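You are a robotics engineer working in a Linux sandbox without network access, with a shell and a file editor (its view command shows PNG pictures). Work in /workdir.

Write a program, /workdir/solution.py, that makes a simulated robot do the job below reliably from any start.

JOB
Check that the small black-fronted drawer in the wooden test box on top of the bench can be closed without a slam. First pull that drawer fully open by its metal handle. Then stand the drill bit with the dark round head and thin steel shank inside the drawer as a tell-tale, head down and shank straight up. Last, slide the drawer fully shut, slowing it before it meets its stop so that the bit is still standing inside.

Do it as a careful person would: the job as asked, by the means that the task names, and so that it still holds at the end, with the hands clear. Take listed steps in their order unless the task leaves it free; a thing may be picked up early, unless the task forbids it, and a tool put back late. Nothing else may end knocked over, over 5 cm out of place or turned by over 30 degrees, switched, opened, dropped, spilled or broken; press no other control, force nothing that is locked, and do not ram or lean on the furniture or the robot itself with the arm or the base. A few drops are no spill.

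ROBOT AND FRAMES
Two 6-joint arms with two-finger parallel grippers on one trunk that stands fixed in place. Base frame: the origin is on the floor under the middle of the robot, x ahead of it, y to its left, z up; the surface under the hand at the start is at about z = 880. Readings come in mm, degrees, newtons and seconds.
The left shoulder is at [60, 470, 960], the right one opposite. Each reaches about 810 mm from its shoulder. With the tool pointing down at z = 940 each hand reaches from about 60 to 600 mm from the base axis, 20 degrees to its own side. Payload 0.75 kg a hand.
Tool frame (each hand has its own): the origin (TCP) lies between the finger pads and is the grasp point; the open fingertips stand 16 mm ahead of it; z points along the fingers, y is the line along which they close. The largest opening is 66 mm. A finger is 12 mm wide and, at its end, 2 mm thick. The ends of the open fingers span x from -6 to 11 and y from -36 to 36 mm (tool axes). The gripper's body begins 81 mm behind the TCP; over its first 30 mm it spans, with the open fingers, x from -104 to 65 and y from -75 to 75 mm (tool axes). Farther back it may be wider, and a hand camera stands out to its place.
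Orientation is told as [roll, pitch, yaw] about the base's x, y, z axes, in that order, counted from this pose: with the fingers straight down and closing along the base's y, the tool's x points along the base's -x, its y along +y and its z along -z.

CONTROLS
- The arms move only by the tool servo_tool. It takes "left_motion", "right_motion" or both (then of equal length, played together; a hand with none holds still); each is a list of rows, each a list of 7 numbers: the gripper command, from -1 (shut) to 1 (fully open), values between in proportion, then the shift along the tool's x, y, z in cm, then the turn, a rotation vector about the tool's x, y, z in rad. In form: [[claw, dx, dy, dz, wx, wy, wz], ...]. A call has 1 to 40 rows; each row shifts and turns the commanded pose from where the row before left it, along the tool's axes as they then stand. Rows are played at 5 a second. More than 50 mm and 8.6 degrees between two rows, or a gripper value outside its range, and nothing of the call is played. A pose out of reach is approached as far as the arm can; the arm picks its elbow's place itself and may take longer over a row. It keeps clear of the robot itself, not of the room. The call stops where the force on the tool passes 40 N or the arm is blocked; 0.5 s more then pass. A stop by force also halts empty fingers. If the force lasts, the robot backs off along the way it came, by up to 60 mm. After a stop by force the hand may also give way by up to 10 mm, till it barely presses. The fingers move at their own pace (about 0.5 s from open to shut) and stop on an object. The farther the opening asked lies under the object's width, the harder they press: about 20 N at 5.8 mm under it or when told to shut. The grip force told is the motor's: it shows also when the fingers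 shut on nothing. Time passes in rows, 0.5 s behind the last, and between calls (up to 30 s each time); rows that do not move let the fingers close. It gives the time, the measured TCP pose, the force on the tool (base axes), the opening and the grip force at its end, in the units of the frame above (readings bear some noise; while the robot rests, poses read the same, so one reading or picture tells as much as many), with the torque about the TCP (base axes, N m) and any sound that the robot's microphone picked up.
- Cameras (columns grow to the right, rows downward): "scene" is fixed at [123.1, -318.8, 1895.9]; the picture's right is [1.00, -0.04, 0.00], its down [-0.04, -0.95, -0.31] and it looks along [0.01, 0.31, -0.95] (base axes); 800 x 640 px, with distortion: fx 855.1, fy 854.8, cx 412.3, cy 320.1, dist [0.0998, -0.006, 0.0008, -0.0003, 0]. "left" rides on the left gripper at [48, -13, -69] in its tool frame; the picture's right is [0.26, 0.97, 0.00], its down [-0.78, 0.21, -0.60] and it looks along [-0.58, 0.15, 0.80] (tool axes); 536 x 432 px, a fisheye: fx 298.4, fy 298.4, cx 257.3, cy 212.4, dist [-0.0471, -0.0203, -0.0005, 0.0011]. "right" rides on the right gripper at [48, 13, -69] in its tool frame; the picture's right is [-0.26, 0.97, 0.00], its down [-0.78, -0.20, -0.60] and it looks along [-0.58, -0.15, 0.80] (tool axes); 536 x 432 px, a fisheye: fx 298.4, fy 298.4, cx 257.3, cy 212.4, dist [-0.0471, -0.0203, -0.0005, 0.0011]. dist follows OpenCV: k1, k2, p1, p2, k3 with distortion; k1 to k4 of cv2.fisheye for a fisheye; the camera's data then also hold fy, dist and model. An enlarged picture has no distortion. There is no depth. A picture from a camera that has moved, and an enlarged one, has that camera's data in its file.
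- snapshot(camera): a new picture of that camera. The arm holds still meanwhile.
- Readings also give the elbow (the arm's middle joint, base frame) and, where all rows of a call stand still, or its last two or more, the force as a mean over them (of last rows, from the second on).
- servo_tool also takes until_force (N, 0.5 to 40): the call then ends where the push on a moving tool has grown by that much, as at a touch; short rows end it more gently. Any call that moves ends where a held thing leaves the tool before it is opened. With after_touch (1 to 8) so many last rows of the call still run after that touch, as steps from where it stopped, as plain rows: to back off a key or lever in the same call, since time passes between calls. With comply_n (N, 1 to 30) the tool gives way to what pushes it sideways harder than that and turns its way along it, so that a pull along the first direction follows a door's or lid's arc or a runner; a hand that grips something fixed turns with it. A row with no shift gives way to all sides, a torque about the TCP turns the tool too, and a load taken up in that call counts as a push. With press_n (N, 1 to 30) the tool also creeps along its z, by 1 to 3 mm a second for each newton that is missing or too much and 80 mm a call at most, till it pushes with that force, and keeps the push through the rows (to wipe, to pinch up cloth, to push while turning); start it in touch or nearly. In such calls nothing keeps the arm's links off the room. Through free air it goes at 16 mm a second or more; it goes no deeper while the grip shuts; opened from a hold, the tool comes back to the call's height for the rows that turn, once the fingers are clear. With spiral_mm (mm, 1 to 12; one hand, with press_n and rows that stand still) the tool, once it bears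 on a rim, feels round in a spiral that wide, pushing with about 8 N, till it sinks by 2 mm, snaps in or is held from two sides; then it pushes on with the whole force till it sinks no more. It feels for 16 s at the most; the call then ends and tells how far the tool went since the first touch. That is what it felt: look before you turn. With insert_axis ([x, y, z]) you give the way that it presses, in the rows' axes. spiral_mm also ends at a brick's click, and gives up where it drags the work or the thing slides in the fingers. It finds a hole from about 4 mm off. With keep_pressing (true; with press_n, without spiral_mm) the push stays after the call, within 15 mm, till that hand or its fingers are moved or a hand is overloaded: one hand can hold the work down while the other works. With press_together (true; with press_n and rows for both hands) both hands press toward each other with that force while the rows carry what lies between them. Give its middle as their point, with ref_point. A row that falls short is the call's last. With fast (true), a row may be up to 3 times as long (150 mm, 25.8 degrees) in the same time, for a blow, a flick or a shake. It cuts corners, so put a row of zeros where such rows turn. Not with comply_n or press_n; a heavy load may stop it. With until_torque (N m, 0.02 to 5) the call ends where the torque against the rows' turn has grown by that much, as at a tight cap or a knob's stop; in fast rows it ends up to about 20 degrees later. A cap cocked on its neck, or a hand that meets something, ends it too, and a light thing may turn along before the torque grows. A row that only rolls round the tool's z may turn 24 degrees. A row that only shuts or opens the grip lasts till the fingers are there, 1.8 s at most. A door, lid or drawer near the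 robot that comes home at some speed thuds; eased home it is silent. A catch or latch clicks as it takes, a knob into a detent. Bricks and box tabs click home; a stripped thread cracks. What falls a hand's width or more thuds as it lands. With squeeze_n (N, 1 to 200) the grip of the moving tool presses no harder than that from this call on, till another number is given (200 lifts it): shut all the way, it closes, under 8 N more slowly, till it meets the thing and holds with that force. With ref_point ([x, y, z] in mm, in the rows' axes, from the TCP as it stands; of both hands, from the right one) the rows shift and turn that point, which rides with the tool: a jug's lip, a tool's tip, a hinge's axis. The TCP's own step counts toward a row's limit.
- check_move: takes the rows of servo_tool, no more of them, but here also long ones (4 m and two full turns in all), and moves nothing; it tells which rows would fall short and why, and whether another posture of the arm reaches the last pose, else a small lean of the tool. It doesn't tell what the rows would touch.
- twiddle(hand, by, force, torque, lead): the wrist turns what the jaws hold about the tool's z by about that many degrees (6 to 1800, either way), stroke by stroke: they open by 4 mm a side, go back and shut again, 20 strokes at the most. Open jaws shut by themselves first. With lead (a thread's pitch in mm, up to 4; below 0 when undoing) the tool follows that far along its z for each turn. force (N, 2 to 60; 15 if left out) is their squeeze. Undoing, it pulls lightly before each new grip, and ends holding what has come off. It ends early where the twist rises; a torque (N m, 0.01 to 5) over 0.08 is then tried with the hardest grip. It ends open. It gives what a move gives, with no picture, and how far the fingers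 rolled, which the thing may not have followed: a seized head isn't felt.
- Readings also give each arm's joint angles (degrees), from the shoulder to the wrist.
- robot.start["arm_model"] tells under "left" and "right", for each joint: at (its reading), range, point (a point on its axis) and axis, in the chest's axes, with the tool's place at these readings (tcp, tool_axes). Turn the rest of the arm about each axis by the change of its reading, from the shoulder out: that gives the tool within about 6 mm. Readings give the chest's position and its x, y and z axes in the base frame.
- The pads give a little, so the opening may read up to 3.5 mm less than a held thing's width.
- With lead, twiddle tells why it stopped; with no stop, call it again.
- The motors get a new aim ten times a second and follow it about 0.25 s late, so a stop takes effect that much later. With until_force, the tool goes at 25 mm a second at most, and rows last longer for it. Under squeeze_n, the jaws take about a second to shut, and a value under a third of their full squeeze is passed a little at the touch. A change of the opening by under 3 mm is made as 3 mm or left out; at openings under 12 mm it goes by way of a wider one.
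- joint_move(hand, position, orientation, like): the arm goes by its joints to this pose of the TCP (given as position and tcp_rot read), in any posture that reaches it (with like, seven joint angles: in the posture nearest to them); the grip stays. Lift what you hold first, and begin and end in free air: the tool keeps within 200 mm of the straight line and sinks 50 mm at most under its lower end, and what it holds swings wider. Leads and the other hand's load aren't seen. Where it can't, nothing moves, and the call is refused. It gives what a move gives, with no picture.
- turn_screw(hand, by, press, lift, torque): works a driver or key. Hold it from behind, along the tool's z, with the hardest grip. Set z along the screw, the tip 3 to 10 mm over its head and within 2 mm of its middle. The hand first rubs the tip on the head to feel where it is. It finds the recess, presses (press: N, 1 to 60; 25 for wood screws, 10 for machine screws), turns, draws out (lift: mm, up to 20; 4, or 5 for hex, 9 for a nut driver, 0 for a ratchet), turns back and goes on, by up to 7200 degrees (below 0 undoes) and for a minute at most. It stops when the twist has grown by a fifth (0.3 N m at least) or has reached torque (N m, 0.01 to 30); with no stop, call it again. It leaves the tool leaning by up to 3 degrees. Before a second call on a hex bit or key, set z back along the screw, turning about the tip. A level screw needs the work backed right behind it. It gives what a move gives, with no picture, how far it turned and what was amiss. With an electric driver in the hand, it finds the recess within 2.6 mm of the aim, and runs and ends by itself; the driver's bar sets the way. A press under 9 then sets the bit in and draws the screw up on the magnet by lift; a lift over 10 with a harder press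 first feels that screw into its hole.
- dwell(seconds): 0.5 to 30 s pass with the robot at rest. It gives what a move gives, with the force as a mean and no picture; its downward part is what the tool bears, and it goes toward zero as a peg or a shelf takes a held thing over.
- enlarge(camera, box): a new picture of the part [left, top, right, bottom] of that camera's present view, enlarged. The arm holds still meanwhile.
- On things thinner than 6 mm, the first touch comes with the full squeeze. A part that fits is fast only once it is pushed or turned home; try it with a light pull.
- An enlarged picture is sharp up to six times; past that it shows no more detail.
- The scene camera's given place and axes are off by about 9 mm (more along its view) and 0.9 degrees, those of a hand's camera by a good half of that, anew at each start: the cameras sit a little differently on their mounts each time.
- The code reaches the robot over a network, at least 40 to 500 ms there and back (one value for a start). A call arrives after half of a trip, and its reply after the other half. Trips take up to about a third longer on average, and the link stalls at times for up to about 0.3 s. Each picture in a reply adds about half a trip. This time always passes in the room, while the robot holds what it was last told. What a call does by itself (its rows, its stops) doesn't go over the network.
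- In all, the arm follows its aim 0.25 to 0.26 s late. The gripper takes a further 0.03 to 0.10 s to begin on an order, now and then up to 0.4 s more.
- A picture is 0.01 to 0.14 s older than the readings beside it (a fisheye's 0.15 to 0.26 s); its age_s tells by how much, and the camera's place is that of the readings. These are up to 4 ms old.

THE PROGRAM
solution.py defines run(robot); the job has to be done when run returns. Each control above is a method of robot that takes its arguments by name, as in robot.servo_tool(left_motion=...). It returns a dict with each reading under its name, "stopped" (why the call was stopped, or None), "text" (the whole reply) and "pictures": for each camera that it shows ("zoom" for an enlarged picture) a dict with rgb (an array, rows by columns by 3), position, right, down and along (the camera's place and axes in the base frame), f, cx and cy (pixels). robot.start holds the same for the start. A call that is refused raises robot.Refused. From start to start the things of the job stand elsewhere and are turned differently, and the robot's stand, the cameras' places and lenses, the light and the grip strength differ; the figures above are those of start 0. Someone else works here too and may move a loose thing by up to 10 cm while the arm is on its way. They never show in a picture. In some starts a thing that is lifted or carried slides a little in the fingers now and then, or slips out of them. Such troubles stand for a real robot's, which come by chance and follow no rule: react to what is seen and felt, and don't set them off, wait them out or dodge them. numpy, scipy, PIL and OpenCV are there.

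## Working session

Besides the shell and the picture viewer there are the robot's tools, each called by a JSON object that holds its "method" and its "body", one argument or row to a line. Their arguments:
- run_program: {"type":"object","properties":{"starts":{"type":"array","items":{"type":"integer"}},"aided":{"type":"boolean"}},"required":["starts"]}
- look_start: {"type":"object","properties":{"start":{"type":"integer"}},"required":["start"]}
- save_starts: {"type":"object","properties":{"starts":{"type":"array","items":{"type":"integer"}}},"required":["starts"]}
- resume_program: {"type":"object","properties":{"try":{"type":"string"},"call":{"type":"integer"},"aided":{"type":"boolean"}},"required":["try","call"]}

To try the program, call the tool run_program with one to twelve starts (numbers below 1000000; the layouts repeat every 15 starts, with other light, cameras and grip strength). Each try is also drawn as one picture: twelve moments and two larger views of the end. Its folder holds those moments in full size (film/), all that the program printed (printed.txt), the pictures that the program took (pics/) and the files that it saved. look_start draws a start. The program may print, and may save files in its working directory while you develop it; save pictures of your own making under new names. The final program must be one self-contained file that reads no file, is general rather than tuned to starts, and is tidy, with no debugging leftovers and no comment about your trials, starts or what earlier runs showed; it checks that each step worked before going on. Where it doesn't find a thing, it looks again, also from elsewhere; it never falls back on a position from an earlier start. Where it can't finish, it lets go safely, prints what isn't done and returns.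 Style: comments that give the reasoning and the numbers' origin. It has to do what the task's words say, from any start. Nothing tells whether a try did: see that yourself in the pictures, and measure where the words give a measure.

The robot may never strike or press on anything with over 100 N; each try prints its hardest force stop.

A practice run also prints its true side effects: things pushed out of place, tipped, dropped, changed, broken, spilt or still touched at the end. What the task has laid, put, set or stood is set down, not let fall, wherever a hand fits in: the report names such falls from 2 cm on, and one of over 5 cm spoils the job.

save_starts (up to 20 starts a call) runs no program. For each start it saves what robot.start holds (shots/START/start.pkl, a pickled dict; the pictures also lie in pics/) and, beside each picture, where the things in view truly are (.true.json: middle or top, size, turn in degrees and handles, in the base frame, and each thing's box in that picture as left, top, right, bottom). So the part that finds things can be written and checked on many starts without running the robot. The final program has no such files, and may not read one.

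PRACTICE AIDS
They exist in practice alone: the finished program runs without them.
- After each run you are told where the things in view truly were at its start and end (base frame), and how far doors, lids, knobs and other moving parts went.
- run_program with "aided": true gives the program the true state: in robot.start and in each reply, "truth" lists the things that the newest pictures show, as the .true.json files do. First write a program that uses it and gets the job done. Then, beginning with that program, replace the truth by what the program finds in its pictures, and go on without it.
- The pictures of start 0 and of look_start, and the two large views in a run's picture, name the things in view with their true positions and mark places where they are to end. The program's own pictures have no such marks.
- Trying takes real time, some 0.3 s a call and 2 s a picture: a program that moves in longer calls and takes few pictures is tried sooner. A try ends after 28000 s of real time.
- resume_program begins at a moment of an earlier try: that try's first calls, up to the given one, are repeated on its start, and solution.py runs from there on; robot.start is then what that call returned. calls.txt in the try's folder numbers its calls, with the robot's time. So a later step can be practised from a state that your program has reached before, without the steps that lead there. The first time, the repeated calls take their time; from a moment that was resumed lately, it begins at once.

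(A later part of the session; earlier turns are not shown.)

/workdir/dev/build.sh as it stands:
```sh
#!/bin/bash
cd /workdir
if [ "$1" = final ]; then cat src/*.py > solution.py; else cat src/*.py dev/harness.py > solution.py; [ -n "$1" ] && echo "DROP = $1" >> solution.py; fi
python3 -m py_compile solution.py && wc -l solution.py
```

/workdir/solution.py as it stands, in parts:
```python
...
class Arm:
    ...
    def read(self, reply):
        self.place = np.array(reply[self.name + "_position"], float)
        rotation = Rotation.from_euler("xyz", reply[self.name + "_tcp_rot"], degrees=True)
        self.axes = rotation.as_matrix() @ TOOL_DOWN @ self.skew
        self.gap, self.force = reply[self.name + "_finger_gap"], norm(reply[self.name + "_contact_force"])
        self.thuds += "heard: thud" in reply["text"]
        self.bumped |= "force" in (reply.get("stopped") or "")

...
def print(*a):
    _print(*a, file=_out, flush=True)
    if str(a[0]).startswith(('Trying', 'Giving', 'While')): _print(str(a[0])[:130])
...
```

```bash
cd /workdir && dev/build.sh final && (python3 -m pyflakes solution.py 2>&1 | head; python3 - <<'EOF'
import ast,re,collections
src=open('solution.py').read()
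tree=ast.parse(src)
names=collections.Counter(re.findall(r'[A-Za-z_]\w*',src))
defs=[n.name for n in ast.walk(tree) if isinstance(n,(ast.FunctionDef,ast.ClassDef))]
stores=[n.id for n in ast.walk(tree) if isinstance(n,ast.Name) and isinstance(n.ctx,ast.Store)]
attrs=[n.attr for n in ast.walk(tree) if isinstance(n,ast.Attribute) and isinstance(n.ctx,ast.Store)]
print('once only:',[d for d in set(defs+stores+attrs) if names[d]<2])
print('max line',max(map(len,src.split('\n'))))
for w in ('truth','open(','pickle','DROP','trial','earlier','start ','run '):
    print(w,[l.strip()[:110] for l in src.split('\n') if w in l][:4])
EOF
) ; cp solution.py dev/final_051.py
```

```text
1357 solution.py
python3.13: No module named pyflakes
once only: []
max line 127
truth []
open( []
pickle []
DROP []
trial ['trials = change + np.vstack([np.zeros(6), 0.01 * np.eye(6)])', 'points = edges[:, :3] @ np.swapaxes(turn(trials[:, 3:]) @ axes0, 1, 2) + place0 + trials[:, None, :3]', 'trials = axes @ turn(leans)', 'scores = support(view, shank_outline((view.eye - head.place) @ axes), head.place, trials, width, 0.12)']
earlier []
start  []
run  ['Several edges run side by side here, and a fit settles on the nearest. So a crowd of poses is bred first:', "# Beside something as dark the head's fit may run off, so the given pose is tried as a whole, too."]
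```

{"method": "run_program", "body": {
  "starts": [210,211,212,213,214,215,216,217,218,219,220,221],
  "aided": false
}}

```text
start 210: the program ran to its end; ended at 186 s after 111 calls; force stops 0; side effects: none; picture: runs/051_start210/film.png
truly, at the start (base frame, mm): test drawer middle [523.0, 110.0, 937.0], slid to 0.0 (shut 0.0, open 220.0); 26 mm cup bit middle [291.0, -266.0, 914.0], turned -130.0 degrees; runner tester switch middle [397.0, -90.0, 978.0], turned to -0.0 degrees (shut 0.0, open 90.0); runner tester zero button middle [403.0, -90.0, 920.0], slid to -0.0 (shut 0.0, open 5.0); white divider middle [370.0, 642.0, 887.0], turned 180.0 degrees; grooved carcass middle [370.0, 452.0, 927.0], turned 180.0 degrees; branding press ram middle [469.0, -360.0, 1043.0], slid to -0.0 (shut 0.0, open 44.0); cable sleeve middle [540.0, 542.0, 894.0], turned -180.0 degrees; cable hole sample middle [570.0, 652.0, 890.0], turned 180.0 degrees; blank plaque middle [289.0, -435.0, 889.0], turned -90.0 degrees; white locker flap middle [476.0, 595.0, 1445.0], turned to 0.0 degrees (shut 0.0, open 100.0); tenon test piece middle [630.0, 542.0, 925.0], turned 180.0 degrees
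truly, at the end (base frame, mm): test drawer middle [523.0, 110.0, 937.0], slid to -0.0 (shut 0.0, open 220.0); 26 mm cup bit middle [534.0, 127.0, 953.0], turned -110.0 degrees; runner tester switch middle [397.0, -90.0, 978.0], turned to -0.0 degrees (shut 0.0, open 90.0); runner tester zero button middle [403.0, -90.0, 920.0], slid to -0.0 (shut 0.0, open 5.0); branding press ram middle [469.0, -360.0, 1043.0], slid to -0.0 (shut 0.0, open 44.0); dowels drawer middle [444.0, 44.0, 716.0], slid to 0.0 (shut 0.0, open 336.0); blank plaque middle [289.0, -435.0, 889.0], turned -90.0 degrees; grooved carcass middle [370.0, 452.0, 927.0], turned 180.0 degrees; die heater switch middle [347.0, -515.0, 928.0], turned to -0.0 degrees (shut 0.0, open 90.0); branding press lever middle [473.0, -415.0, 1280.0], turned to -0.0 degrees (shut 0.0, open 80.0); mortised block middle [590.0, 432.0, 899.0], turned 180.0 degrees
truly, parts that move: test drawer slides from 0 (shut) to 220 (open) mm: 0 at the start, 0 to 220 on the way, -0 at the end; runner tester switch turns from 0 (shut) to 90 (open) degrees: -0 at the start, -0 to -0 on the way, -0 at the end; runner tester zero button slides from 0 (shut) to 5 (open) mm: -0 at the start, -0 to -0 on the way, -0 at the end; branding press ram slides from 0 (shut) to 44 (open) mm: -0 at the start, -0 to -0 on the way, -0 at the end; white locker flap turns from 0 (shut) to 100 (open) degrees: 0 at the start, 0 to 0 on the way, 0 at the end; die heater switch turns from 0 (shut) to 90 (open) degrees: -0 at the start, -0 to -0 on the way, -0 at the end; dowels drawer slides from 0 (shut) to 336 (open) mm: 0 at the start, 0 to 0 on the way, 0 at the end; branding press lever turns from 0 (shut) to 80 (open) degrees: -0 at the start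, -0 to -0 on the way, -0 at the end
The drawer was opened fully and eased shut again with the bit standing in it.

start 211: the program ran to its end; ended at 174 s after 111 calls; force stops 0; side effects: none; picture: runs/051_start211/film.png
truly, at the start (base frame, mm): test drawer middle [523.0, 160.0, 937.0], slid to 0.0 (shut 0.0, open 220.0); 26 mm cup bit middle [261.0, -328.0, 914.0], turned 126.0 degrees; runner tester switch middle [397.0, -40.0, 978.0], turned to -0.0 degrees (shut 0.0, open 90.0); runner tester zero button middle [403.0, -40.0, 920.0], slid to -0.0 (shut 0.0, open 5.0); branding press ram middle [469.0, -310.0, 1043.0], slid to -0.0 (shut 0.0, open 44.0); grooved carcass middle [370.0, 502.0, 927.0], turned 180.0 degrees; branding press lever middle [473.0, -365.0, 1280.0], turned to -0.0 degrees (shut 0.0, open 80.0); blank plaque middle [289.0, -442.0, 889.0], turned -90.0 degrees; die heater switch middle [347.0, -465.0, 928.0], turned to -0.0 degrees (shut 0.0, open 90.0); dowels drawer middle [444.0, 94.0, 716.0], slid to 0.0 (shut 0.0, open 336.0)
truly, at the end (base frame, mm): test drawer middle [523.0, 160.0, 937.0], slid to -0.0 (shut 0.0, open 220.0); 26 mm cup bit middle [505.0, 131.0, 953.0], turned -137.0 degrees; runner tester switch middle [397.0, -40.0, 978.0], turned to -0.0 degrees (shut 0.0, open 90.0); runner tester zero button middle [403.0, -40.0, 920.0], slid to -0.0 (shut 0.0, open 5.0); dowels drawer middle [444.0, 94.0, 716.0], slid to 0.0 (shut 0.0, open 336.0); branding press ram middle [469.0, -310.0, 1043.0], slid to -0.0 (shut 0.0, open 44.0); grooved carcass middle [370.0, 502.0, 927.0], turned 180.0 degrees; blank plaque middle [289.0, -442.0, 889.0], turned -90.0 degrees; die heater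 switch middle [347.0, -465.0, 928.0], turned to -0.0 degrees (shut 0.0, open 90.0); branding press lever middle [473.0, -365.0, 1280.0], turned to -0.0 degrees (shut 0.0, open 80.0)
truly, parts that move: test drawer slides from 0 (shut) to 220 (open) mm: 0 at the start, 0 to 220 on the way, -0 at the end; runner tester switch turns from 0 (shut) to 90 (open) degrees: -0 at the start, -0 to -0 on the way, -0 at the end; runner tester zero button slides from 0 (shut) to 5 (open) mm: -0 at the start, -0 to -0 on the way, -0 at the end; branding press ram slides from 0 (shut) to 44 (open) mm: -0 at the start, -0 to -0 on the way, -0 at the end; branding press lever turns from 0 (shut) to 80 (open) degrees: -0 at the start, -0 to -0 on the way, -0 at the end; die heater switch turns from 0 (shut) to 90 (open) degrees: -0 at the start, -0 to -0 on the way, -0 at the end; dowels drawer slides from 0 (shut) to 336 (open) mm: 0 at the start, 0 to 0 on the way, 0 at the end; screws drawer slides from 0 (shut) to 336 (open) mm: 0 at the start, 0 to 0 on the way, 0 at the end
The drawer was opened fully and eased shut again with the bit standing in it.

start 212: the program ran to its end; ended at 186 s after 118 calls; force stops 0; side effects: none; picture: runs/051_start212/film.png
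truly, at the start (base frame, mm): test drawer middle [623.0, 160.0, 937.0], slid to 0.0 (shut 0.0, open 220.0); 26 mm cup bit middle [481.0, -5.0, 914.0], turned -17.0 degrees; runner tester switch middle [497.0, -40.0, 978.0], turned to -0.0 degrees (shut 0.0, open 90.0); blank plaque middle [389.0, -209.0, 889.0], turned -90.0 degrees; runner tester zero button middle [503.0, -40.0, 920.0], slid to -0.0 (shut 0.0, open 5.0); grooved carcass middle [470.0, 502.0, 927.0], turned 180.0 degrees; branding press ram middle [569.0, -310.0, 1043.0], slid to -0.0 (shut 0.0, open 44.0); dowels drawer middle [544.0, 94.0, 716.0], slid to 0.0 (shut 0.0, open 336.0)
truly, at the end (base frame, mm): test drawer middle [623.0, 160.0, 937.0], slid to -0.0 (shut 0.0, open 220.0); 26 mm cup bit middle [592.0, 131.0, 953.0], turned 86.0 degrees; runner tester switch middle [497.0, -40.0, 978.0], turned to -0.0 degrees (shut 0.0, open 90.0); blank plaque middle [389.0, -209.0, 889.0], turned -90.0 degrees; runner tester zero button middle [503.0, -40.0, 920.0], slid to -0.0 (shut 0.0, open 5.0); branding press ram middle [569.0, -310.0, 1043.0], slid to -0.0 (shut 0.0, open 44.0); dowels drawer middle [544.0, 94.0, 716.0], slid to 0.0 (shut 0.0, open 336.0); grooved carcass middle [470.0, 502.0, 927.0], turned 180.0 degrees; die heater switch middle [447.0, -465.0, 928.0], turned to -0.0 degrees (shut 0.0, open 90.0); branding press lever middle [573.0, -365.0, 1280.0], turned to -0.0 degrees (shut 0.0, open 80.0)
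truly, parts that move: test drawer slides from 0 (shut) to 220 (open) mm: 0 at the start, 0 to 220 on the way, -0 at the end; runner tester switch turns from 0 (shut) to 90 (open) degrees: -0 at the start, -0 to -0 on the way, -0 at the end; runner tester zero button slides from 0 (shut) to 5 (open) mm: -0 at the start, -0 to -0 on the way, -0 at the end; branding press ram slides from 0 (shut) to 44 (open) mm: -0 at the start, -0 to -0 on the way, -0 at the end; dowels drawer slides from 0 (shut) to 336 (open) mm: 0 at the start, 0 to 0 on the way, 0 at the end; branding press lever turns from 0 (shut) to 80 (open) degrees: -0 at the start, -0 to -0 on the way, -0 at the end; die heater switch turns from 0 (shut) to 90 (open) degrees: -0 at the start, -0 to -0 on the way, -0 at the end; thickness gauge ram slides from 0 (shut) to 45 (open) mm: 0 at the start, 0 to 0 on the way, 0 at the end
The drawer was opened fully and eased shut again with the bit standing in it.

start 213: the program ran to its end; ended at 185 s after 104 calls; force stops 0; side effects: none; picture: runs/051_start213/film.png
truly, at the start (base frame, mm): test drawer middle [573.0, 160.0, 937.0], slid to 0.0 (shut 0.0, open 220.0); 26 mm cup bit middle [329.0, -76.0, 914.0], turned 36.0 degrees; runner tester switch middle [447.0, -40.0, 978.0], turned to -0.0 degrees (shut 0.0, open 90.0); runner tester zero button middle [453.0, -40.0, 920.0], slid to -0.0 (shut 0.0, open 5.0); blank plaque middle [339.0, -164.0, 889.0], turned -90.0 degrees; grooved carcass middle [420.0, 502.0, 927.0], turned 180.0 degrees; branding press ram middle [519.0, -310.0, 1043.0], slid to -0.0 (shut 0.0, open 44.0); mortised block middle [640.0, 482.0, 899.0], turned 180.0 degrees; dowels drawer middle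 [494.0, 94.0, 716.0], slid to 0.0 (shut 0.0, open 336.0); cable sleeve middle [590.0, 592.0, 894.0], turned -180.0 degrees
truly, at the end (base frame, mm): test drawer middle [573.0, 160.0, 937.0], slid to -0.0 (shut 0.0, open 220.0); 26 mm cup bit middle [552.0, 127.0, 953.0], turned 82.0 degrees; runner tester switch middle [447.0, -40.0, 978.0], turned to -0.0 degrees (shut 0.0, open 90.0); blank plaque middle [339.0, -164.0, 889.0], turned -90.0 degrees; runner tester zero button middle [453.0, -40.0, 920.0], slid to -0.0 (shut 0.0, open 5.0); branding press ram middle [519.0, -310.0, 1043.0], slid to -0.0 (shut 0.0, open 44.0); dowels drawer middle [494.0, 94.0, 716.0], slid to 0.0 (shut 0.0, open 336.0); grooved carcass middle [420.0, 502.0, 927.0], turned 180.0 degrees; die heater switch middle [397.0, -465.0, 928.0], turned to -0.0 degrees (shut 0.0, open 90.0); branding press lever middle [523.0, -365.0, 1280.0], turned to -0.0 degrees (shut 0.0, open 80.0); mortised block middle [640.0, 482.0, 899.0], turned 180.0 degrees
truly, parts that move: test drawer slides from 0 (shut) to 220 (open) mm: 0 at the start, 0 to 220 on the way, -0 at the end; runner tester switch turns from 0 (shut) to 90 (open) degrees: -0 at the start, -0 to -0 on the way, -0 at the end; runner tester zero button slides from 0 (shut) to 5 (open) mm: -0 at the start, -0 to -0 on the way, -0 at the end; branding press ram slides from 0 (shut) to 44 (open) mm: -0 at the start, -0 to -0 on the way, -0 at the end; dowels drawer slides from 0 (shut) to 336 (open) mm: 0 at the start, 0 to 0 on the way, 0 at the end; die heater switch turns from 0 (shut) to 90 (open) degrees: -0 at the start, -0 to -0 on the way, -0 at the end; branding press lever turns from 0 (shut) to 80 (open) degrees: -0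 at the start, -0 to -0 on the way, -0 at the end; screws drawer slides from 0 (shut) to 336 (open) mm: 0 at the start, 0 to 0 on the way, 0 at the end
The drawer was opened fully and eased shut again with the bit standing in it.

start 214: the program ran to its end; ended at 181 s after 109 calls; force stops 0; side effects: none; picture: runs/051_start214/film.png
truly, at the start (base frame, mm): test drawer middle [623.0, 60.0, 937.0], slid to 0.0 (shut 0.0, open 220.0); 26 mm cup bit middle [391.0, -118.0, 914.0], turned 97.0 degrees; test drawer tray top [639.0, 60.0, 919.0], turned -90.0 degrees; runner tester switch middle [497.0, -140.0, 978.0], turned to -0.0 degrees (shut 0.0, open 90.0); blank plaque middle [389.0, -219.0, 889.0], turned -90.0 degrees; runner tester zero button middle [503.0, -140.0, 920.0], slid to -0.0 (shut 0.0, open 5.0); grooved carcass middle [470.0, 402.0, 927.0], turned 180.0 degrees
truly, at the end (base frame, mm): test drawer middle [623.0, 60.0, 937.0], slid to -0.0 (shut 0.0, open 220.0); 26 mm cup bit middle [637.0, 75.0, 953.0], turned 133.0 degrees; blank plaque middle [389.0, -219.0, 889.0], turned -90.0 degrees; runner tester switch middle [497.0, -140.0, 978.0], turned to -0.0 degrees (shut 0.0, open 90.0); runner tester zero button middle [503.0, -140.0, 920.0], slid to -0.0 (shut 0.0, open 5.0); dowels drawer middle [544.0, -6.0, 716.0], slid to 0.0 (shut 0.0, open 336.0); branding press ram middle [569.0, -410.0, 1043.0], slid to -0.0 (shut 0.0, open 44.0); die heater switch middle [447.0, -565.0, 928.0], turned to -0.0 degrees (shut 0.0, open 90.0); branding press lever middle [573.0, -465.0, 1280.0], turned to -0.0 degrees (shut 0.0, open 80.0)
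truly, parts that move: test drawer slides from 0 (shut) to 220 (open) mm: 0 at the start, 0 to 220 on the way, -0 at the end; runner tester switch turns from 0 (shut) to 90 (open) degrees: -0 at the start, -0 to -0 on the way, -0 at the end; runner tester zero button slides from 0 (shut) to 5 (open) mm: -0 at the start, -0 to -0 on the way, -0 at the end; branding press ram slides from 0 (shut) to 44 (open) mm: -0 at the start, -0 to -0 on the way, -0 at the end; dowels drawer slides from 0 (shut) to 336 (open) mm: 0 at the start, 0 to 0 on the way, 0 at the end; die heater switch turns from 0 (shut) to 90 (open) degrees: -0 at the start, -0 to -0 on the way, -0 at the end; branding press lever turns from 0 (shut) to 80 (open) degrees: -0 at the start, -0 to -0 on the way, -0 at the end; screws drawer slides from 0 (shut) to 336 (open) mm: 0 at the start, 0 to 0 on the way, 0 at the end
The drawer was opened fully and eased shut again with the bit standing in it.

start 215: the program ran to its end; ended at 194 s after 112 calls; force stops 0; side effects: none; picture: runs/051_start215/film.png
truly, at the start (base frame, mm): test drawer middle [573.0, 110.0, 937.0], slid to 0.0 (shut 0.0, open 220.0); 26 mm cup bit middle [385.0, -74.0, 914.0], turned 124.0 degrees; runner tester switch middle [447.0, -90.0, 978.0], turned to -0.0 degrees (shut 0.0, open 90.0); runner tester zero button middle [453.0, -90.0, 920.0], slid to -0.0 (shut 0.0, open 5.0); grooved carcass middle [420.0, 452.0, 927.0], turned 180.0 degrees; blank plaque middle [339.0, -294.0, 889.0], turned -90.0 degrees; branding press ram middle [519.0, -360.0, 1043.0], slid to -0.0 (shut 0.0, open 44.0); mortised block middle [640.0, 432.0, 899.0], turned 180.0 degrees; dowels drawer middle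 [494.0, 44.0, 716.0], slid to 0.0 (shut 0.0, open 336.0)
truly, at the end (base frame, mm): test drawer middle [573.0, 110.0, 937.0], slid to -0.0 (shut 0.0, open 220.0); 26 mm cup bit middle [586.0, 129.0, 953.0], turned -167.0 degrees; runner tester switch middle [447.0, -90.0, 978.0], turned to -0.0 degrees (shut 0.0, open 90.0); runner tester zero button middle [453.0, -90.0, 920.0], slid to -0.0 (shut 0.0, open 5.0); blank plaque middle [339.0, -294.0, 889.0], turned -90.0 degrees; branding press ram middle [519.0, -360.0, 1043.0], slid to -0.0 (shut 0.0, open 44.0); dowels drawer middle [494.0, 44.0, 716.0], slid to 0.0 (shut 0.0, open 336.0); grooved carcass middle [420.0, 452.0, 927.0], turned 180.0 degrees; die heater switch middle [397.0, -515.0, 928.0], turned to -0.0 degrees (shut 0.0, open 90.0); branding press lever middle [523.0, -415.0, 1280.0], turned to -0.0 degrees (shut 0.0, open 80.0); mortised block middle [640.0, 432.0, 899.0], turned 180.0 degrees
truly, parts that move: test drawer slides from 0 (shut) to 220 (open) mm: 0 at the start, 0 to 220 on the way, -0 at the end; runner tester switch turns from 0 (shut) to 90 (open) degrees: -0 at the start, -0 to -0 on the way, -0 at the end; runner tester zero button slides from 0 (shut) to 5 (open) mm: -0 at the start, -0 to -0 on the way, -0 at the end; branding press ram slides from 0 (shut) to 44 (open) mm: -0 at the start, -0 to -0 on the way, -0 at the end; dowels drawer slides from 0 (shut) to 336 (open) mm: 0 at the start, 0 to 0 on the way, 0 at the end; die heater switch turns from 0 (shut) to 90 (open) degrees: -0 at the start, -0 to -0 on the way, -0 at the end; branding press lever turns from 0 (shut) to 80 (open) degrees: -0 at the start, -0 to -0 on the way, -0 at the end; screws drawer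 slides from 0 (shut) to 336 (open) mm: 0 at the start, 0 to 0 on the way, 0 at the end
The drawer was opened fully and eased shut again with the bit standing in it.

start 216: the program ran to its end; ended at 174 s after 113 calls; force stops 0; side effects: none; picture: runs/051_start216/film.png
truly, at the start (base frame, mm): test drawer middle [523.0, 160.0, 937.0], slid to 0.0 (shut 0.0, open 220.0); 26 mm cup bit middle [359.0, -197.0, 914.0], turned 110.0 degrees; runner tester switch middle [397.0, -40.0, 978.0], turned to -0.0 degrees (shut 0.0, open 90.0); runner tester zero button middle [403.0, -40.0, 920.0], slid to -0.0 (shut 0.0, open 5.0); branding press ram middle [469.0, -310.0, 1043.0], slid to -0.0 (shut 0.0, open 44.0); grooved carcass middle [370.0, 502.0, 927.0], turned 180.0 degrees; dowels drawer middle [444.0, 94.0, 716.0], slid to 0.0 (shut 0.0, open 336.0); die heater switch middle [347.0, -465.0, 928.0], turned to -0.0 degrees (shut 0.0, open 90.0)
truly, at the end (base frame, mm): test drawer middle [523.0, 160.0, 937.0], slid to -0.0 (shut 0.0, open 220.0); 26 mm cup bit middle [505.0, 122.0, 953.0], turned 129.0 degrees; runner tester switch middle [397.0, -40.0, 978.0], turned to -0.0 degrees (shut 0.0, open 90.0); runner tester zero button middle [403.0, -40.0, 920.0], slid to -0.0 (shut 0.0, open 5.0); branding press ram middle [469.0, -310.0, 1043.0], slid to -0.0 (shut 0.0, open 44.0); dowels drawer middle [444.0, 94.0, 716.0], slid to 0.0 (shut 0.0, open 336.0); grooved carcass middle [370.0, 502.0, 927.0], turned 180.0 degrees; die heater switch middle [347.0, -465.0, 928.0], turned to -0.0 degrees (shut 0.0, open 90.0); branding press lever middle [473.0, -365.0, 1280.0], turned to -0.0 degrees (shut 0.0, open 80.0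); blank plaque middle [289.0, -480.0, 889.0], turned -90.0 degrees
truly, parts that move: test drawer slides from 0 (shut) to 220 (open) mm: 0 at the start, 0 to 220 on the way, -0 at the end; runner tester switch turns from 0 (shut) to 90 (open) degrees: -0 at the start, -0 to -0 on the way, -0 at the end; runner tester zero button slides from 0 (shut) to 5 (open) mm: -0 at the start, -0 to -0 on the way, -0 at the end; branding press ram slides from 0 (shut) to 44 (open) mm: -0 at the start, -0 to -0 on the way, -0 at the end; dowels drawer slides from 0 (shut) to 336 (open) mm: 0 at the start, 0 to 0 on the way, 0 at the end; die heater switch turns from 0 (shut) to 90 (open) degrees: -0 at the start, -0 to -0 on the way, -0 at the end; branding press lever turns from 0 (shut) to 80 (open) degrees: -0 at the start, -0 to -0 on the way, -0 at the end; thickness gauge ram slides from 0 (shut) to 45 (open) mm: 0 at the start, 0 to 0 on the way, 0 at the end
The drawer was opened fully and eased shut again with the bit standing in it.

start 217: the program ran to its end; ended at 216 s after 144 calls; force stops 0; side effects: none; picture: runs/051_start217/film.png
truly, at the start (base frame, mm): test drawer middle [523.0, 160.0, 937.0], slid to 0.0 (shut 0.0, open 220.0); 26 mm cup bit middle [267.0, -131.0, 914.0], turned 87.0 degrees; runner tester switch middle [397.0, -40.0, 978.0], turned to -0.0 degrees (shut 0.0, open 90.0); runner tester zero button middle [403.0, -40.0, 920.0], slid to -0.0 (shut 0.0, open 5.0); blank plaque middle [289.0, -208.0, 889.0], turned -90.0 degrees; grooved carcass middle [370.0, 502.0, 927.0], turned 180.0 degrees; branding press ram middle [469.0, -310.0, 1043.0], slid to -0.0 (shut 0.0, open 44.0); dowels drawer middle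 [444.0, 94.0, 716.0], slid to 0.0 (shut 0.0, open 336.0); branding press lever middle [473.0, -365.0, 1280.0], turned to -0.0 degrees (shut 0.0, open 80.0); die heater switch middle [347.0, -465.0, 928.0], turned to -0.0 degrees (shut 0.0, open 90.0)
truly, at the end (base frame, mm): test drawer middle [523.0, 160.0, 937.0], slid to -0.0 (shut 0.0, open 220.0); 26 mm cup bit middle [497.0, 126.0, 953.0], turned 133.0 degrees; runner tester switch middle [397.0, -40.0, 978.0], turned to -0.0 degrees (shut 0.0, open 90.0); blank plaque middle [289.0, -208.0, 889.0], turned -90.0 degrees; runner tester zero button middle [403.0, -40.0, 920.0], slid to -0.0 (shut 0.0, open 5.0); branding press ram middle [469.0, -310.0, 1043.0], slid to -0.0 (shut 0.0, open 44.0); dowels drawer middle [444.0, 94.0, 716.0], slid to 0.0 (shut 0.0, open 336.0); branding press lever middle [473.0, -365.0, 1280.0], turned to -0.0 degrees (shut 0.0, open 80.0); die heater switch middle [347.0, -465.0, 928.0], turned to -0.0 degrees (shut 0.0, open 90.0)
truly, parts that move: test drawer slides from 0 (shut) to 220 (open) mm: 0 at the start, 0 to 220 on the way, -0 at the end; runner tester switch turns from 0 (shut) to 90 (open) degrees: -0 at the start, -0 to -0 on the way, -0 at the end; runner tester zero button slides from 0 (shut) to 5 (open) mm: -0 at the start, -0 to -0 on the way, -0 at the end; branding press ram slides from 0 (shut) to 44 (open) mm: -0 at the start, -0 to -0 on the way, -0 at the end; dowels drawer slides from 0 (shut) to 336 (open) mm: 0 at the start, 0 to 0 on the way, 0 at the end; branding press lever turns from 0 (shut) to 80 (open) degrees: -0 at the start, -0 to -0 on the way, -0 at the end; die heater switch turns from 0 (shut) to 90 (open) degrees: -0 at the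 start, -0 to -0 on the way, -0 at the end; screws drawer slides from 0 (shut) to 336 (open) mm: 0 at the start, 0 to 0 on the way, 0 at the end
The drawer was opened fully and eased shut again with the bit standing in it.

start 218: the program ran to its end; ended at 244 s after 128 calls; force stops 0; side effects: none; picture: runs/051_start218/film.png
truly, at the start (base frame, mm): test drawer middle [523.0, 160.0, 937.0], slid to 0.0 (shut 0.0, open 220.0); 26 mm cup bit middle [401.0, -183.0, 914.0], turned 46.0 degrees; runner tester switch middle [397.0, -40.0, 978.0], turned to -0.0 degrees (shut 0.0, open 90.0); runner tester zero button middle [403.0, -40.0, 920.0], slid to -0.0 (shut 0.0, open 5.0); grooved carcass middle [370.0, 502.0, 927.0], turned 180.0 degrees; branding press ram middle [469.0, -310.0, 1043.0], slid to -0.0 (shut 0.0, open 44.0); blank plaque middle [289.0, -326.0, 889.0], turned -90.0 degrees; mortised block middle [590.0, 482.0, 899.0], turned 180.0 degrees; dowels drawer middle [444.0, 94.0, 716.0], slid to 0.0 (shut 0.0, open 336.0); cable sleeve middle [540.0, 592.0, 894.0], turned -180.0 degrees; die heater switch middle [347.0, -465.0, 928.0], turned to -0.0 degrees (shut 0.0, open 90.0); tenon test piece middle [630.0, 592.0, 925.0], turned 180.0 degrees
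truly, at the end (base frame, mm): test drawer middle [523.0, 160.0, 937.0], slid to -0.0 (shut 0.0, open 220.0); 26 mm cup bit middle [516.0, 128.0, 953.0], turned 120.0 degrees; runner tester switch middle [397.0, -40.0, 978.0], turned to -0.0 degrees (shut 0.0, open 90.0); runner tester zero button middle [403.0, -40.0, 920.0], slid to -0.0 (shut 0.0, open 5.0); blank plaque middle [289.0, -326.0, 889.0], turned -90.0 degrees; branding press ram middle [469.0, -310.0, 1043.0], slid to -0.0 (shut 0.0, open 44.0); dowels drawer middle [444.0, 94.0, 716.0], slid to 0.0 (shut 0.0, open 336.0); grooved carcass middle [370.0, 502.0, 927.0], turned 180.0 degrees; die heater switch middle [347.0, -465.0, 928.0], turned to -0.0 degrees (shut 0.0, open 90.0); branding press lever middle [473.0, -365.0, 1280.0], turned to -0.0 degrees (shut 0.0, open 80.0); mortised block middle [590.0, 482.0, 899.0], turned 180.0 degrees
truly, parts that move: test drawer slides from 0 (shut) to 220 (open) mm: 0 at the start, 0 to 220 on the way, -0 at the end; runner tester switch turns from 0 (shut) to 90 (open) degrees: -0 at the start, -0 to -0 on the way, -0 at the end; runner tester zero button slides from 0 (shut) to 5 (open) mm: -0 at the start, -0 to -0 on the way, -0 at the end; branding press ram slides from 0 (shut) to 44 (open) mm: -0 at the start, -0 to -0 on the way, -0 at the end; dowels drawer slides from 0 (shut) to 336 (open) mm: 0 at the start, 0 to 0 on the way, 0 at the end; die heater switch turns from 0 (shut) to 90 (open) degrees: -0 at the start, -0 to -0 on the way, -0 at the end; branding press lever turns from 0 (shut) to 80 (open) degrees: -0 at the start, -0 to -0 on the way, -0 at the end; thickness gauge ram slides from 0 (shut) to 45 (open) mm: 0 at the start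, 0 to 0 on the way, 0 at the end
The drawer was opened fully and eased shut again with the bit standing in it.

start 219: the program ran to its end; ended at 187 s after 107 calls; force stops 0; side effects: none; picture: runs/051_start219/film.png
truly, at the start (base frame, mm): test drawer middle [523.0, 160.0, 937.0], slid to 0.0 (shut 0.0, open 220.0); 26 mm cup bit middle [325.0, -325.0, 914.0], turned -129.0 degrees; runner tester switch middle [397.0, -40.0, 978.0], turned to -0.0 degrees (shut 0.0, open 90.0); runner tester zero button middle [403.0, -40.0, 920.0], slid to -0.0 (shut 0.0, open 5.0); branding press ram middle [469.0, -310.0, 1043.0], slid to -0.0 (shut 0.0, open 44.0); grooved carcass middle [370.0, 502.0, 927.0], turned 180.0 degrees; blank plaque middle [289.0, -423.0, 889.0], turned -90.0 degrees; dowels drawer middle [444.0, 94.0, 716.0], slid to 0.0 (shut 0.0, open 336.0); die heater switch middle [347.0, -465.0, 928.0], turned to -0.0 degrees (shut 0.0, open 90.0)
truly, at the end (base frame, mm): test drawer middle [523.0, 160.0, 937.0], slid to -0.0 (shut 0.0, open 220.0); 26 mm cup bit middle [503.0, 125.0, 953.0], turned -42.0 degrees; runner tester switch middle [397.0, -40.0, 978.0], turned to -0.0 degrees (shut 0.0, open 90.0); runner tester zero button middle [403.0, -40.0, 920.0], slid to -0.0 (shut 0.0, open 5.0); branding press ram middle [469.0, -310.0, 1043.0], slid to -0.0 (shut 0.0, open 44.0); dowels drawer middle [444.0, 94.0, 716.0], slid to 0.0 (shut 0.0, open 336.0); grooved carcass middle [370.0, 502.0, 927.0], turned 180.0 degrees; blank plaque middle [289.0, -423.0, 889.0], turned -90.0 degrees; die heater switch middle [347.0, -465.0, 928.0], turned to -0.0 degrees (shut 0.0, open 90.0); branding press lever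 middle [473.0, -365.0, 1280.0], turned to -0.0 degrees (shut 0.0, open 80.0); mortised block middle [590.0, 482.0, 899.0], turned 180.0 degrees
truly, parts that move: test drawer slides from 0 (shut) to 220 (open) mm: 0 at the start, 0 to 220 on the way, -0 at the end; runner tester switch turns from 0 (shut) to 90 (open) degrees: -0 at the start, -0 to -0 on the way, -0 at the end; runner tester zero button slides from 0 (shut) to 5 (open) mm: -0 at the start, -0 to -0 on the way, -0 at the end; branding press ram slides from 0 (shut) to 44 (open) mm: -0 at the start, -0 to -0 on the way, -0 at the end; dowels drawer slides from 0 (shut) to 336 (open) mm: 0 at the start, 0 to 0 on the way, 0 at the end; die heater switch turns from 0 (shut) to 90 (open) degrees: -0 at the start, -0 to -0 on the way, -0 at the end; branding press lever turns from 0 (shut) to 80 (open) degrees: -0 at the start, -0 to -0 on the way, -0 at the end; screws drawer slides from 0 (shut) to 336 (open) mm: 0 at the start, 0 to 0 on the way, 0 at the end
The drawer was opened fully and eased shut again with the bit standing in it.

start 220: the program ran to its end; ended at 163 s after 110 calls; force stops 0; side effects: none; picture: runs/051_start220/film.png
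truly, at the start (base frame, mm): test drawer middle [523.0, 110.0, 937.0], slid to 0.0 (shut 0.0, open 220.0); 26 mm cup bit middle [361.0, -149.0, 914.0], turned 75.0 degrees; runner tester switch middle [397.0, -90.0, 978.0], turned to -0.0 degrees (shut 0.0, open 90.0); runner tester zero button middle [403.0, -90.0, 920.0], slid to -0.0 (shut 0.0, open 5.0); grooved carcass middle [370.0, 452.0, 927.0], turned 180.0 degrees; branding press ram middle [469.0, -360.0, 1043.0], slid to -0.0 (shut 0.0, open 44.0); blank plaque middle [289.0, -406.0, 889.0], turned -90.0 degrees; dowels drawer middle [444.0, 44.0, 716.0], slid to 0.0 (shut 0.0, open 336.0)
truly, at the end (base frame, mm): test drawer middle [523.0, 110.0, 937.0], slid to -0.0 (shut 0.0, open 220.0); 26 mm cup bit middle [540.0, 126.0, 953.0], turned 123.0 degrees; runner tester switch middle [397.0, -90.0, 978.0], turned to -0.0 degrees (shut 0.0, open 90.0); runner tester zero button middle [403.0, -90.0, 920.0], slid to -0.0 (shut 0.0, open 5.0); blank plaque middle [289.0, -406.0, 889.0], turned -90.0 degrees; dowels drawer middle [444.0, 44.0, 716.0], slid to 0.0 (shut 0.0, open 336.0); branding press ram middle [469.0, -360.0, 1043.0], slid to -0.0 (shut 0.0, open 44.0); grooved carcass middle [370.0, 452.0, 927.0], turned 180.0 degrees; die heater switch middle [347.0, -515.0, 928.0], turned to -0.0 degrees (shut 0.0, open 90.0); branding press lever middle [473.0, -415.0, 1280.0], turned to -0.0 degrees (shut 0.0, open 80.0)
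truly, parts that move: test drawer slides from 0 (shut) to 220 (open) mm: 0 at the start, 0 to 220 on the way, -0 at the end; runner tester switch turns from 0 (shut) to 90 (open) degrees: -0 at the start, -0 to -0 on the way, -0 at the end; runner tester zero button slides from 0 (shut) to 5 (open) mm: -0 at the start, -0 to -0 on the way, -0 at the end; branding press ram slides from 0 (shut) to 44 (open) mm: -0 at the start, -0 to -0 on the way, -0 at the end; dowels drawer slides from 0 (shut) to 336 (open) mm: 0 at the start, 0 to 0 on the way, 0 at the end; die heater switch turns from 0 (shut) to 90 (open) degrees: -0 at the start, -0 to -0 on the way, -0 at the end; branding press lever turns from 0 (shut) to 80 (open) degrees: -0 at the start, -0 to -0 on the way, -0 at the end; screws drawer slides from 0 (shut) to 336 (open) mm: 0 at the start, 0 to 0 on the way, 0 at the end
The drawer was opened fully and eased shut again with the bit standing in it.

start 221: the program ran to its end; ended at 177 s after 111 calls; force stops 0; side effects: none; picture: runs/051_start221/film.png
truly, at the start (base frame, mm): test drawer middle [523.0, 110.0, 937.0], slid to 0.0 (shut 0.0, open 220.0); 26 mm cup bit middle [279.0, -286.0, 914.0], turned -178.0 degrees; runner tester switch middle [397.0, -90.0, 978.0], turned to -0.0 degrees (shut 0.0, open 90.0); runner tester zero button middle [403.0, -90.0, 920.0], slid to -0.0 (shut 0.0, open 5.0); grooved carcass middle [370.0, 452.0, 927.0], turned 180.0 degrees; branding press ram middle [469.0, -360.0, 1043.0], slid to -0.0 (shut 0.0, open 44.0); dowels drawer middle [444.0, 44.0, 716.0], slid to 0.0 (shut 0.0, open 336.0); mortised block middle [590.0, 432.0, 899.0], turned 180.0 degrees
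truly, at the end (base frame, mm): test drawer middle [523.0, 110.0, 937.0], slid to -0.0 (shut 0.0, open 220.0); 26 mm cup bit middle [519.0, 89.0, 953.0], turned -104.0 degrees; runner tester switch middle [397.0, -90.0, 978.0], turned to -0.0 degrees (shut 0.0, open 90.0); runner tester zero button middle [403.0, -90.0, 920.0], slid to -0.0 (shut 0.0, open 5.0); dowels drawer middle [444.0, 44.0, 716.0], slid to 0.0 (shut 0.0, open 336.0); branding press ram middle [469.0, -360.0, 1043.0], slid to -0.0 (shut 0.0, open 44.0); grooved carcass middle [370.0, 452.0, 927.0], turned 180.0 degrees; blank plaque middle [289.0, -511.0, 889.0], turned -90.0 degrees; die heater switch middle [347.0, -515.0, 928.0], turned to -0.0 degrees (shut 0.0, open 90.0); branding press lever middle [473.0, -415.0, 1280.0], turned to -0.0 degrees (shut 0.0, open 80.0); mortised block middle [590.0, 432.0, 899.0], turned 180.0 degrees
truly, parts that move: test drawer slides from 0 (shut) to 220 (open) mm: 0 at the start, 0 to 220 on the way, -0 at the end; runner tester switch turns from 0 (shut) to 90 (open) degrees: -0 at the start, -0 to -0 on the way, -0 at the end; runner tester zero button slides from 0 (shut) to 5 (open) mm: -0 at the start, -0 to -0 on the way, -0 at the end; branding press ram slides from 0 (shut) to 44 (open) mm: -0 at the start, -0 to -0 on the way, -0 at the end; dowels drawer slides from 0 (shut) to 336 (open) mm: 0 at the start, 0 to 0 on the way, 0 at the end; die heater switch turns from 0 (shut) to 90 (open) degrees: -0 at the start, -0 to -0 on the way, -0 at the end; branding press lever turns from 0 (shut) to 80 (open) degrees: -0 at the start, -0 to -0 on the way, -0 at the end; screws drawer slides from 0 (shut) to 336 (open) mm: 0 at the start, 0 to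 0 on the way, 0 at the end
The drawer was opened fully and eased shut again with the bit standing in it.
```

View /workdir/runs/051_start217/film.png

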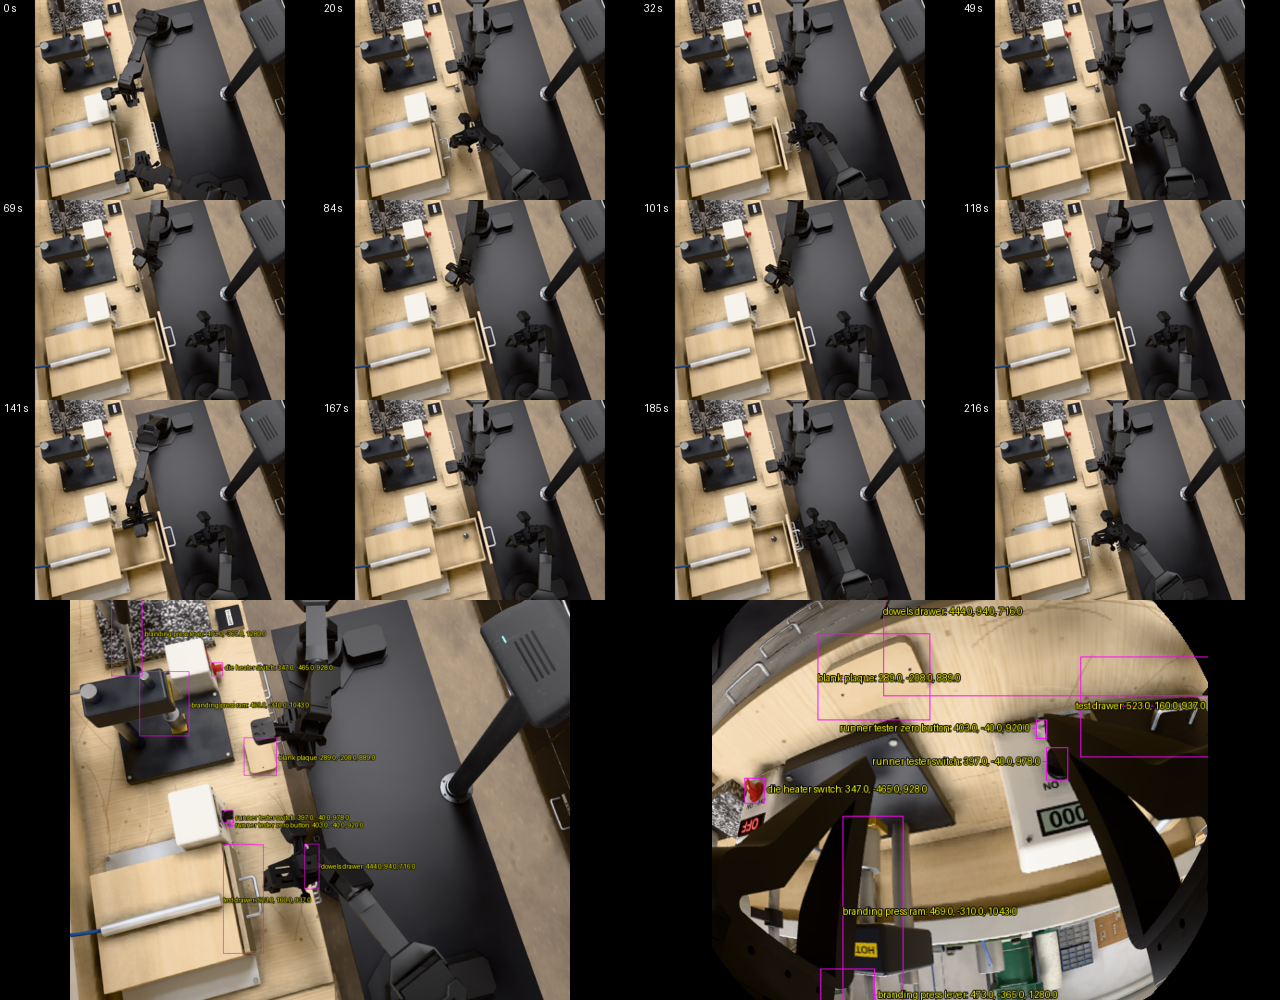

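```bash
cd /workdir && ls runs/051_start217 && head -c 900 runs/051_start217/calls.txt; echo; grep -il "thud" runs/051_start*/calls.txt runs/051_start*/printed.txt; for d in runs/051_start*; do echo $d $(wc -l < $d/printed.txt); done
```

```text
calls.txt
film
film.png
pics
printed.txt
solution.py
1 2.0 s joint_move
2 4.6 s servo_tool
3 4.7 s snapshot
4 7.6 s servo_tool
5 10.8 s servo_tool
6 10.8 s snapshot
7 13.9 s servo_tool
8 14.0 s snapshot
9 18.1 s servo_tool
10 18.2 s snapshot
11 20.3 s servo_tool
12 20.4 s snapshot
13 22.1 s servo_tool
14 22.2 s snapshot
15 24.0 s servo_tool
16 25.1 s servo_tool
17 26.3 s servo_tool
18 27.2 s servo_tool
19 27.3 s snapshot
20 29.8 s servo_tool
21 31.9 s servo_tool
22 33.7 s servo_tool
23 35.9 s servo_tool
24 38.2 s servo_tool
25 40.0 s servo_tool
26 41.8 s servo_tool
27 43.5 s servo_tool
28 45.3 s servo_tool
29 47.0 s servo_tool
30 48.8 s servo_tool
31 50.6 s servo_tool
32 52.0 s servo_tool
33 53.5 s servo_tool
34 54.7 s servo_tool
35 57.3 s servo_tool
36 57.3 s snapshot
37 59.1 s servo_tool
38 60.1 s servo_tool
39 61.0 s servo_tool
40 61.1 s snapshot
41 69.0 s servo_tool
42 69.1 s snapshot
43 76.2 s servo_tool
44 76.3 s snapshot
45 78.0 s s
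runs/051_start210 1
runs/051_start211 1
runs/051_start212 1
runs/051_start213 1
runs/051_start214 1
runs/051_start215 1
runs/051_start216 1
runs/051_start217 1
runs/051_start218 1
runs/051_start219 1
runs/051_start220 1
runs/051_start221 1
```

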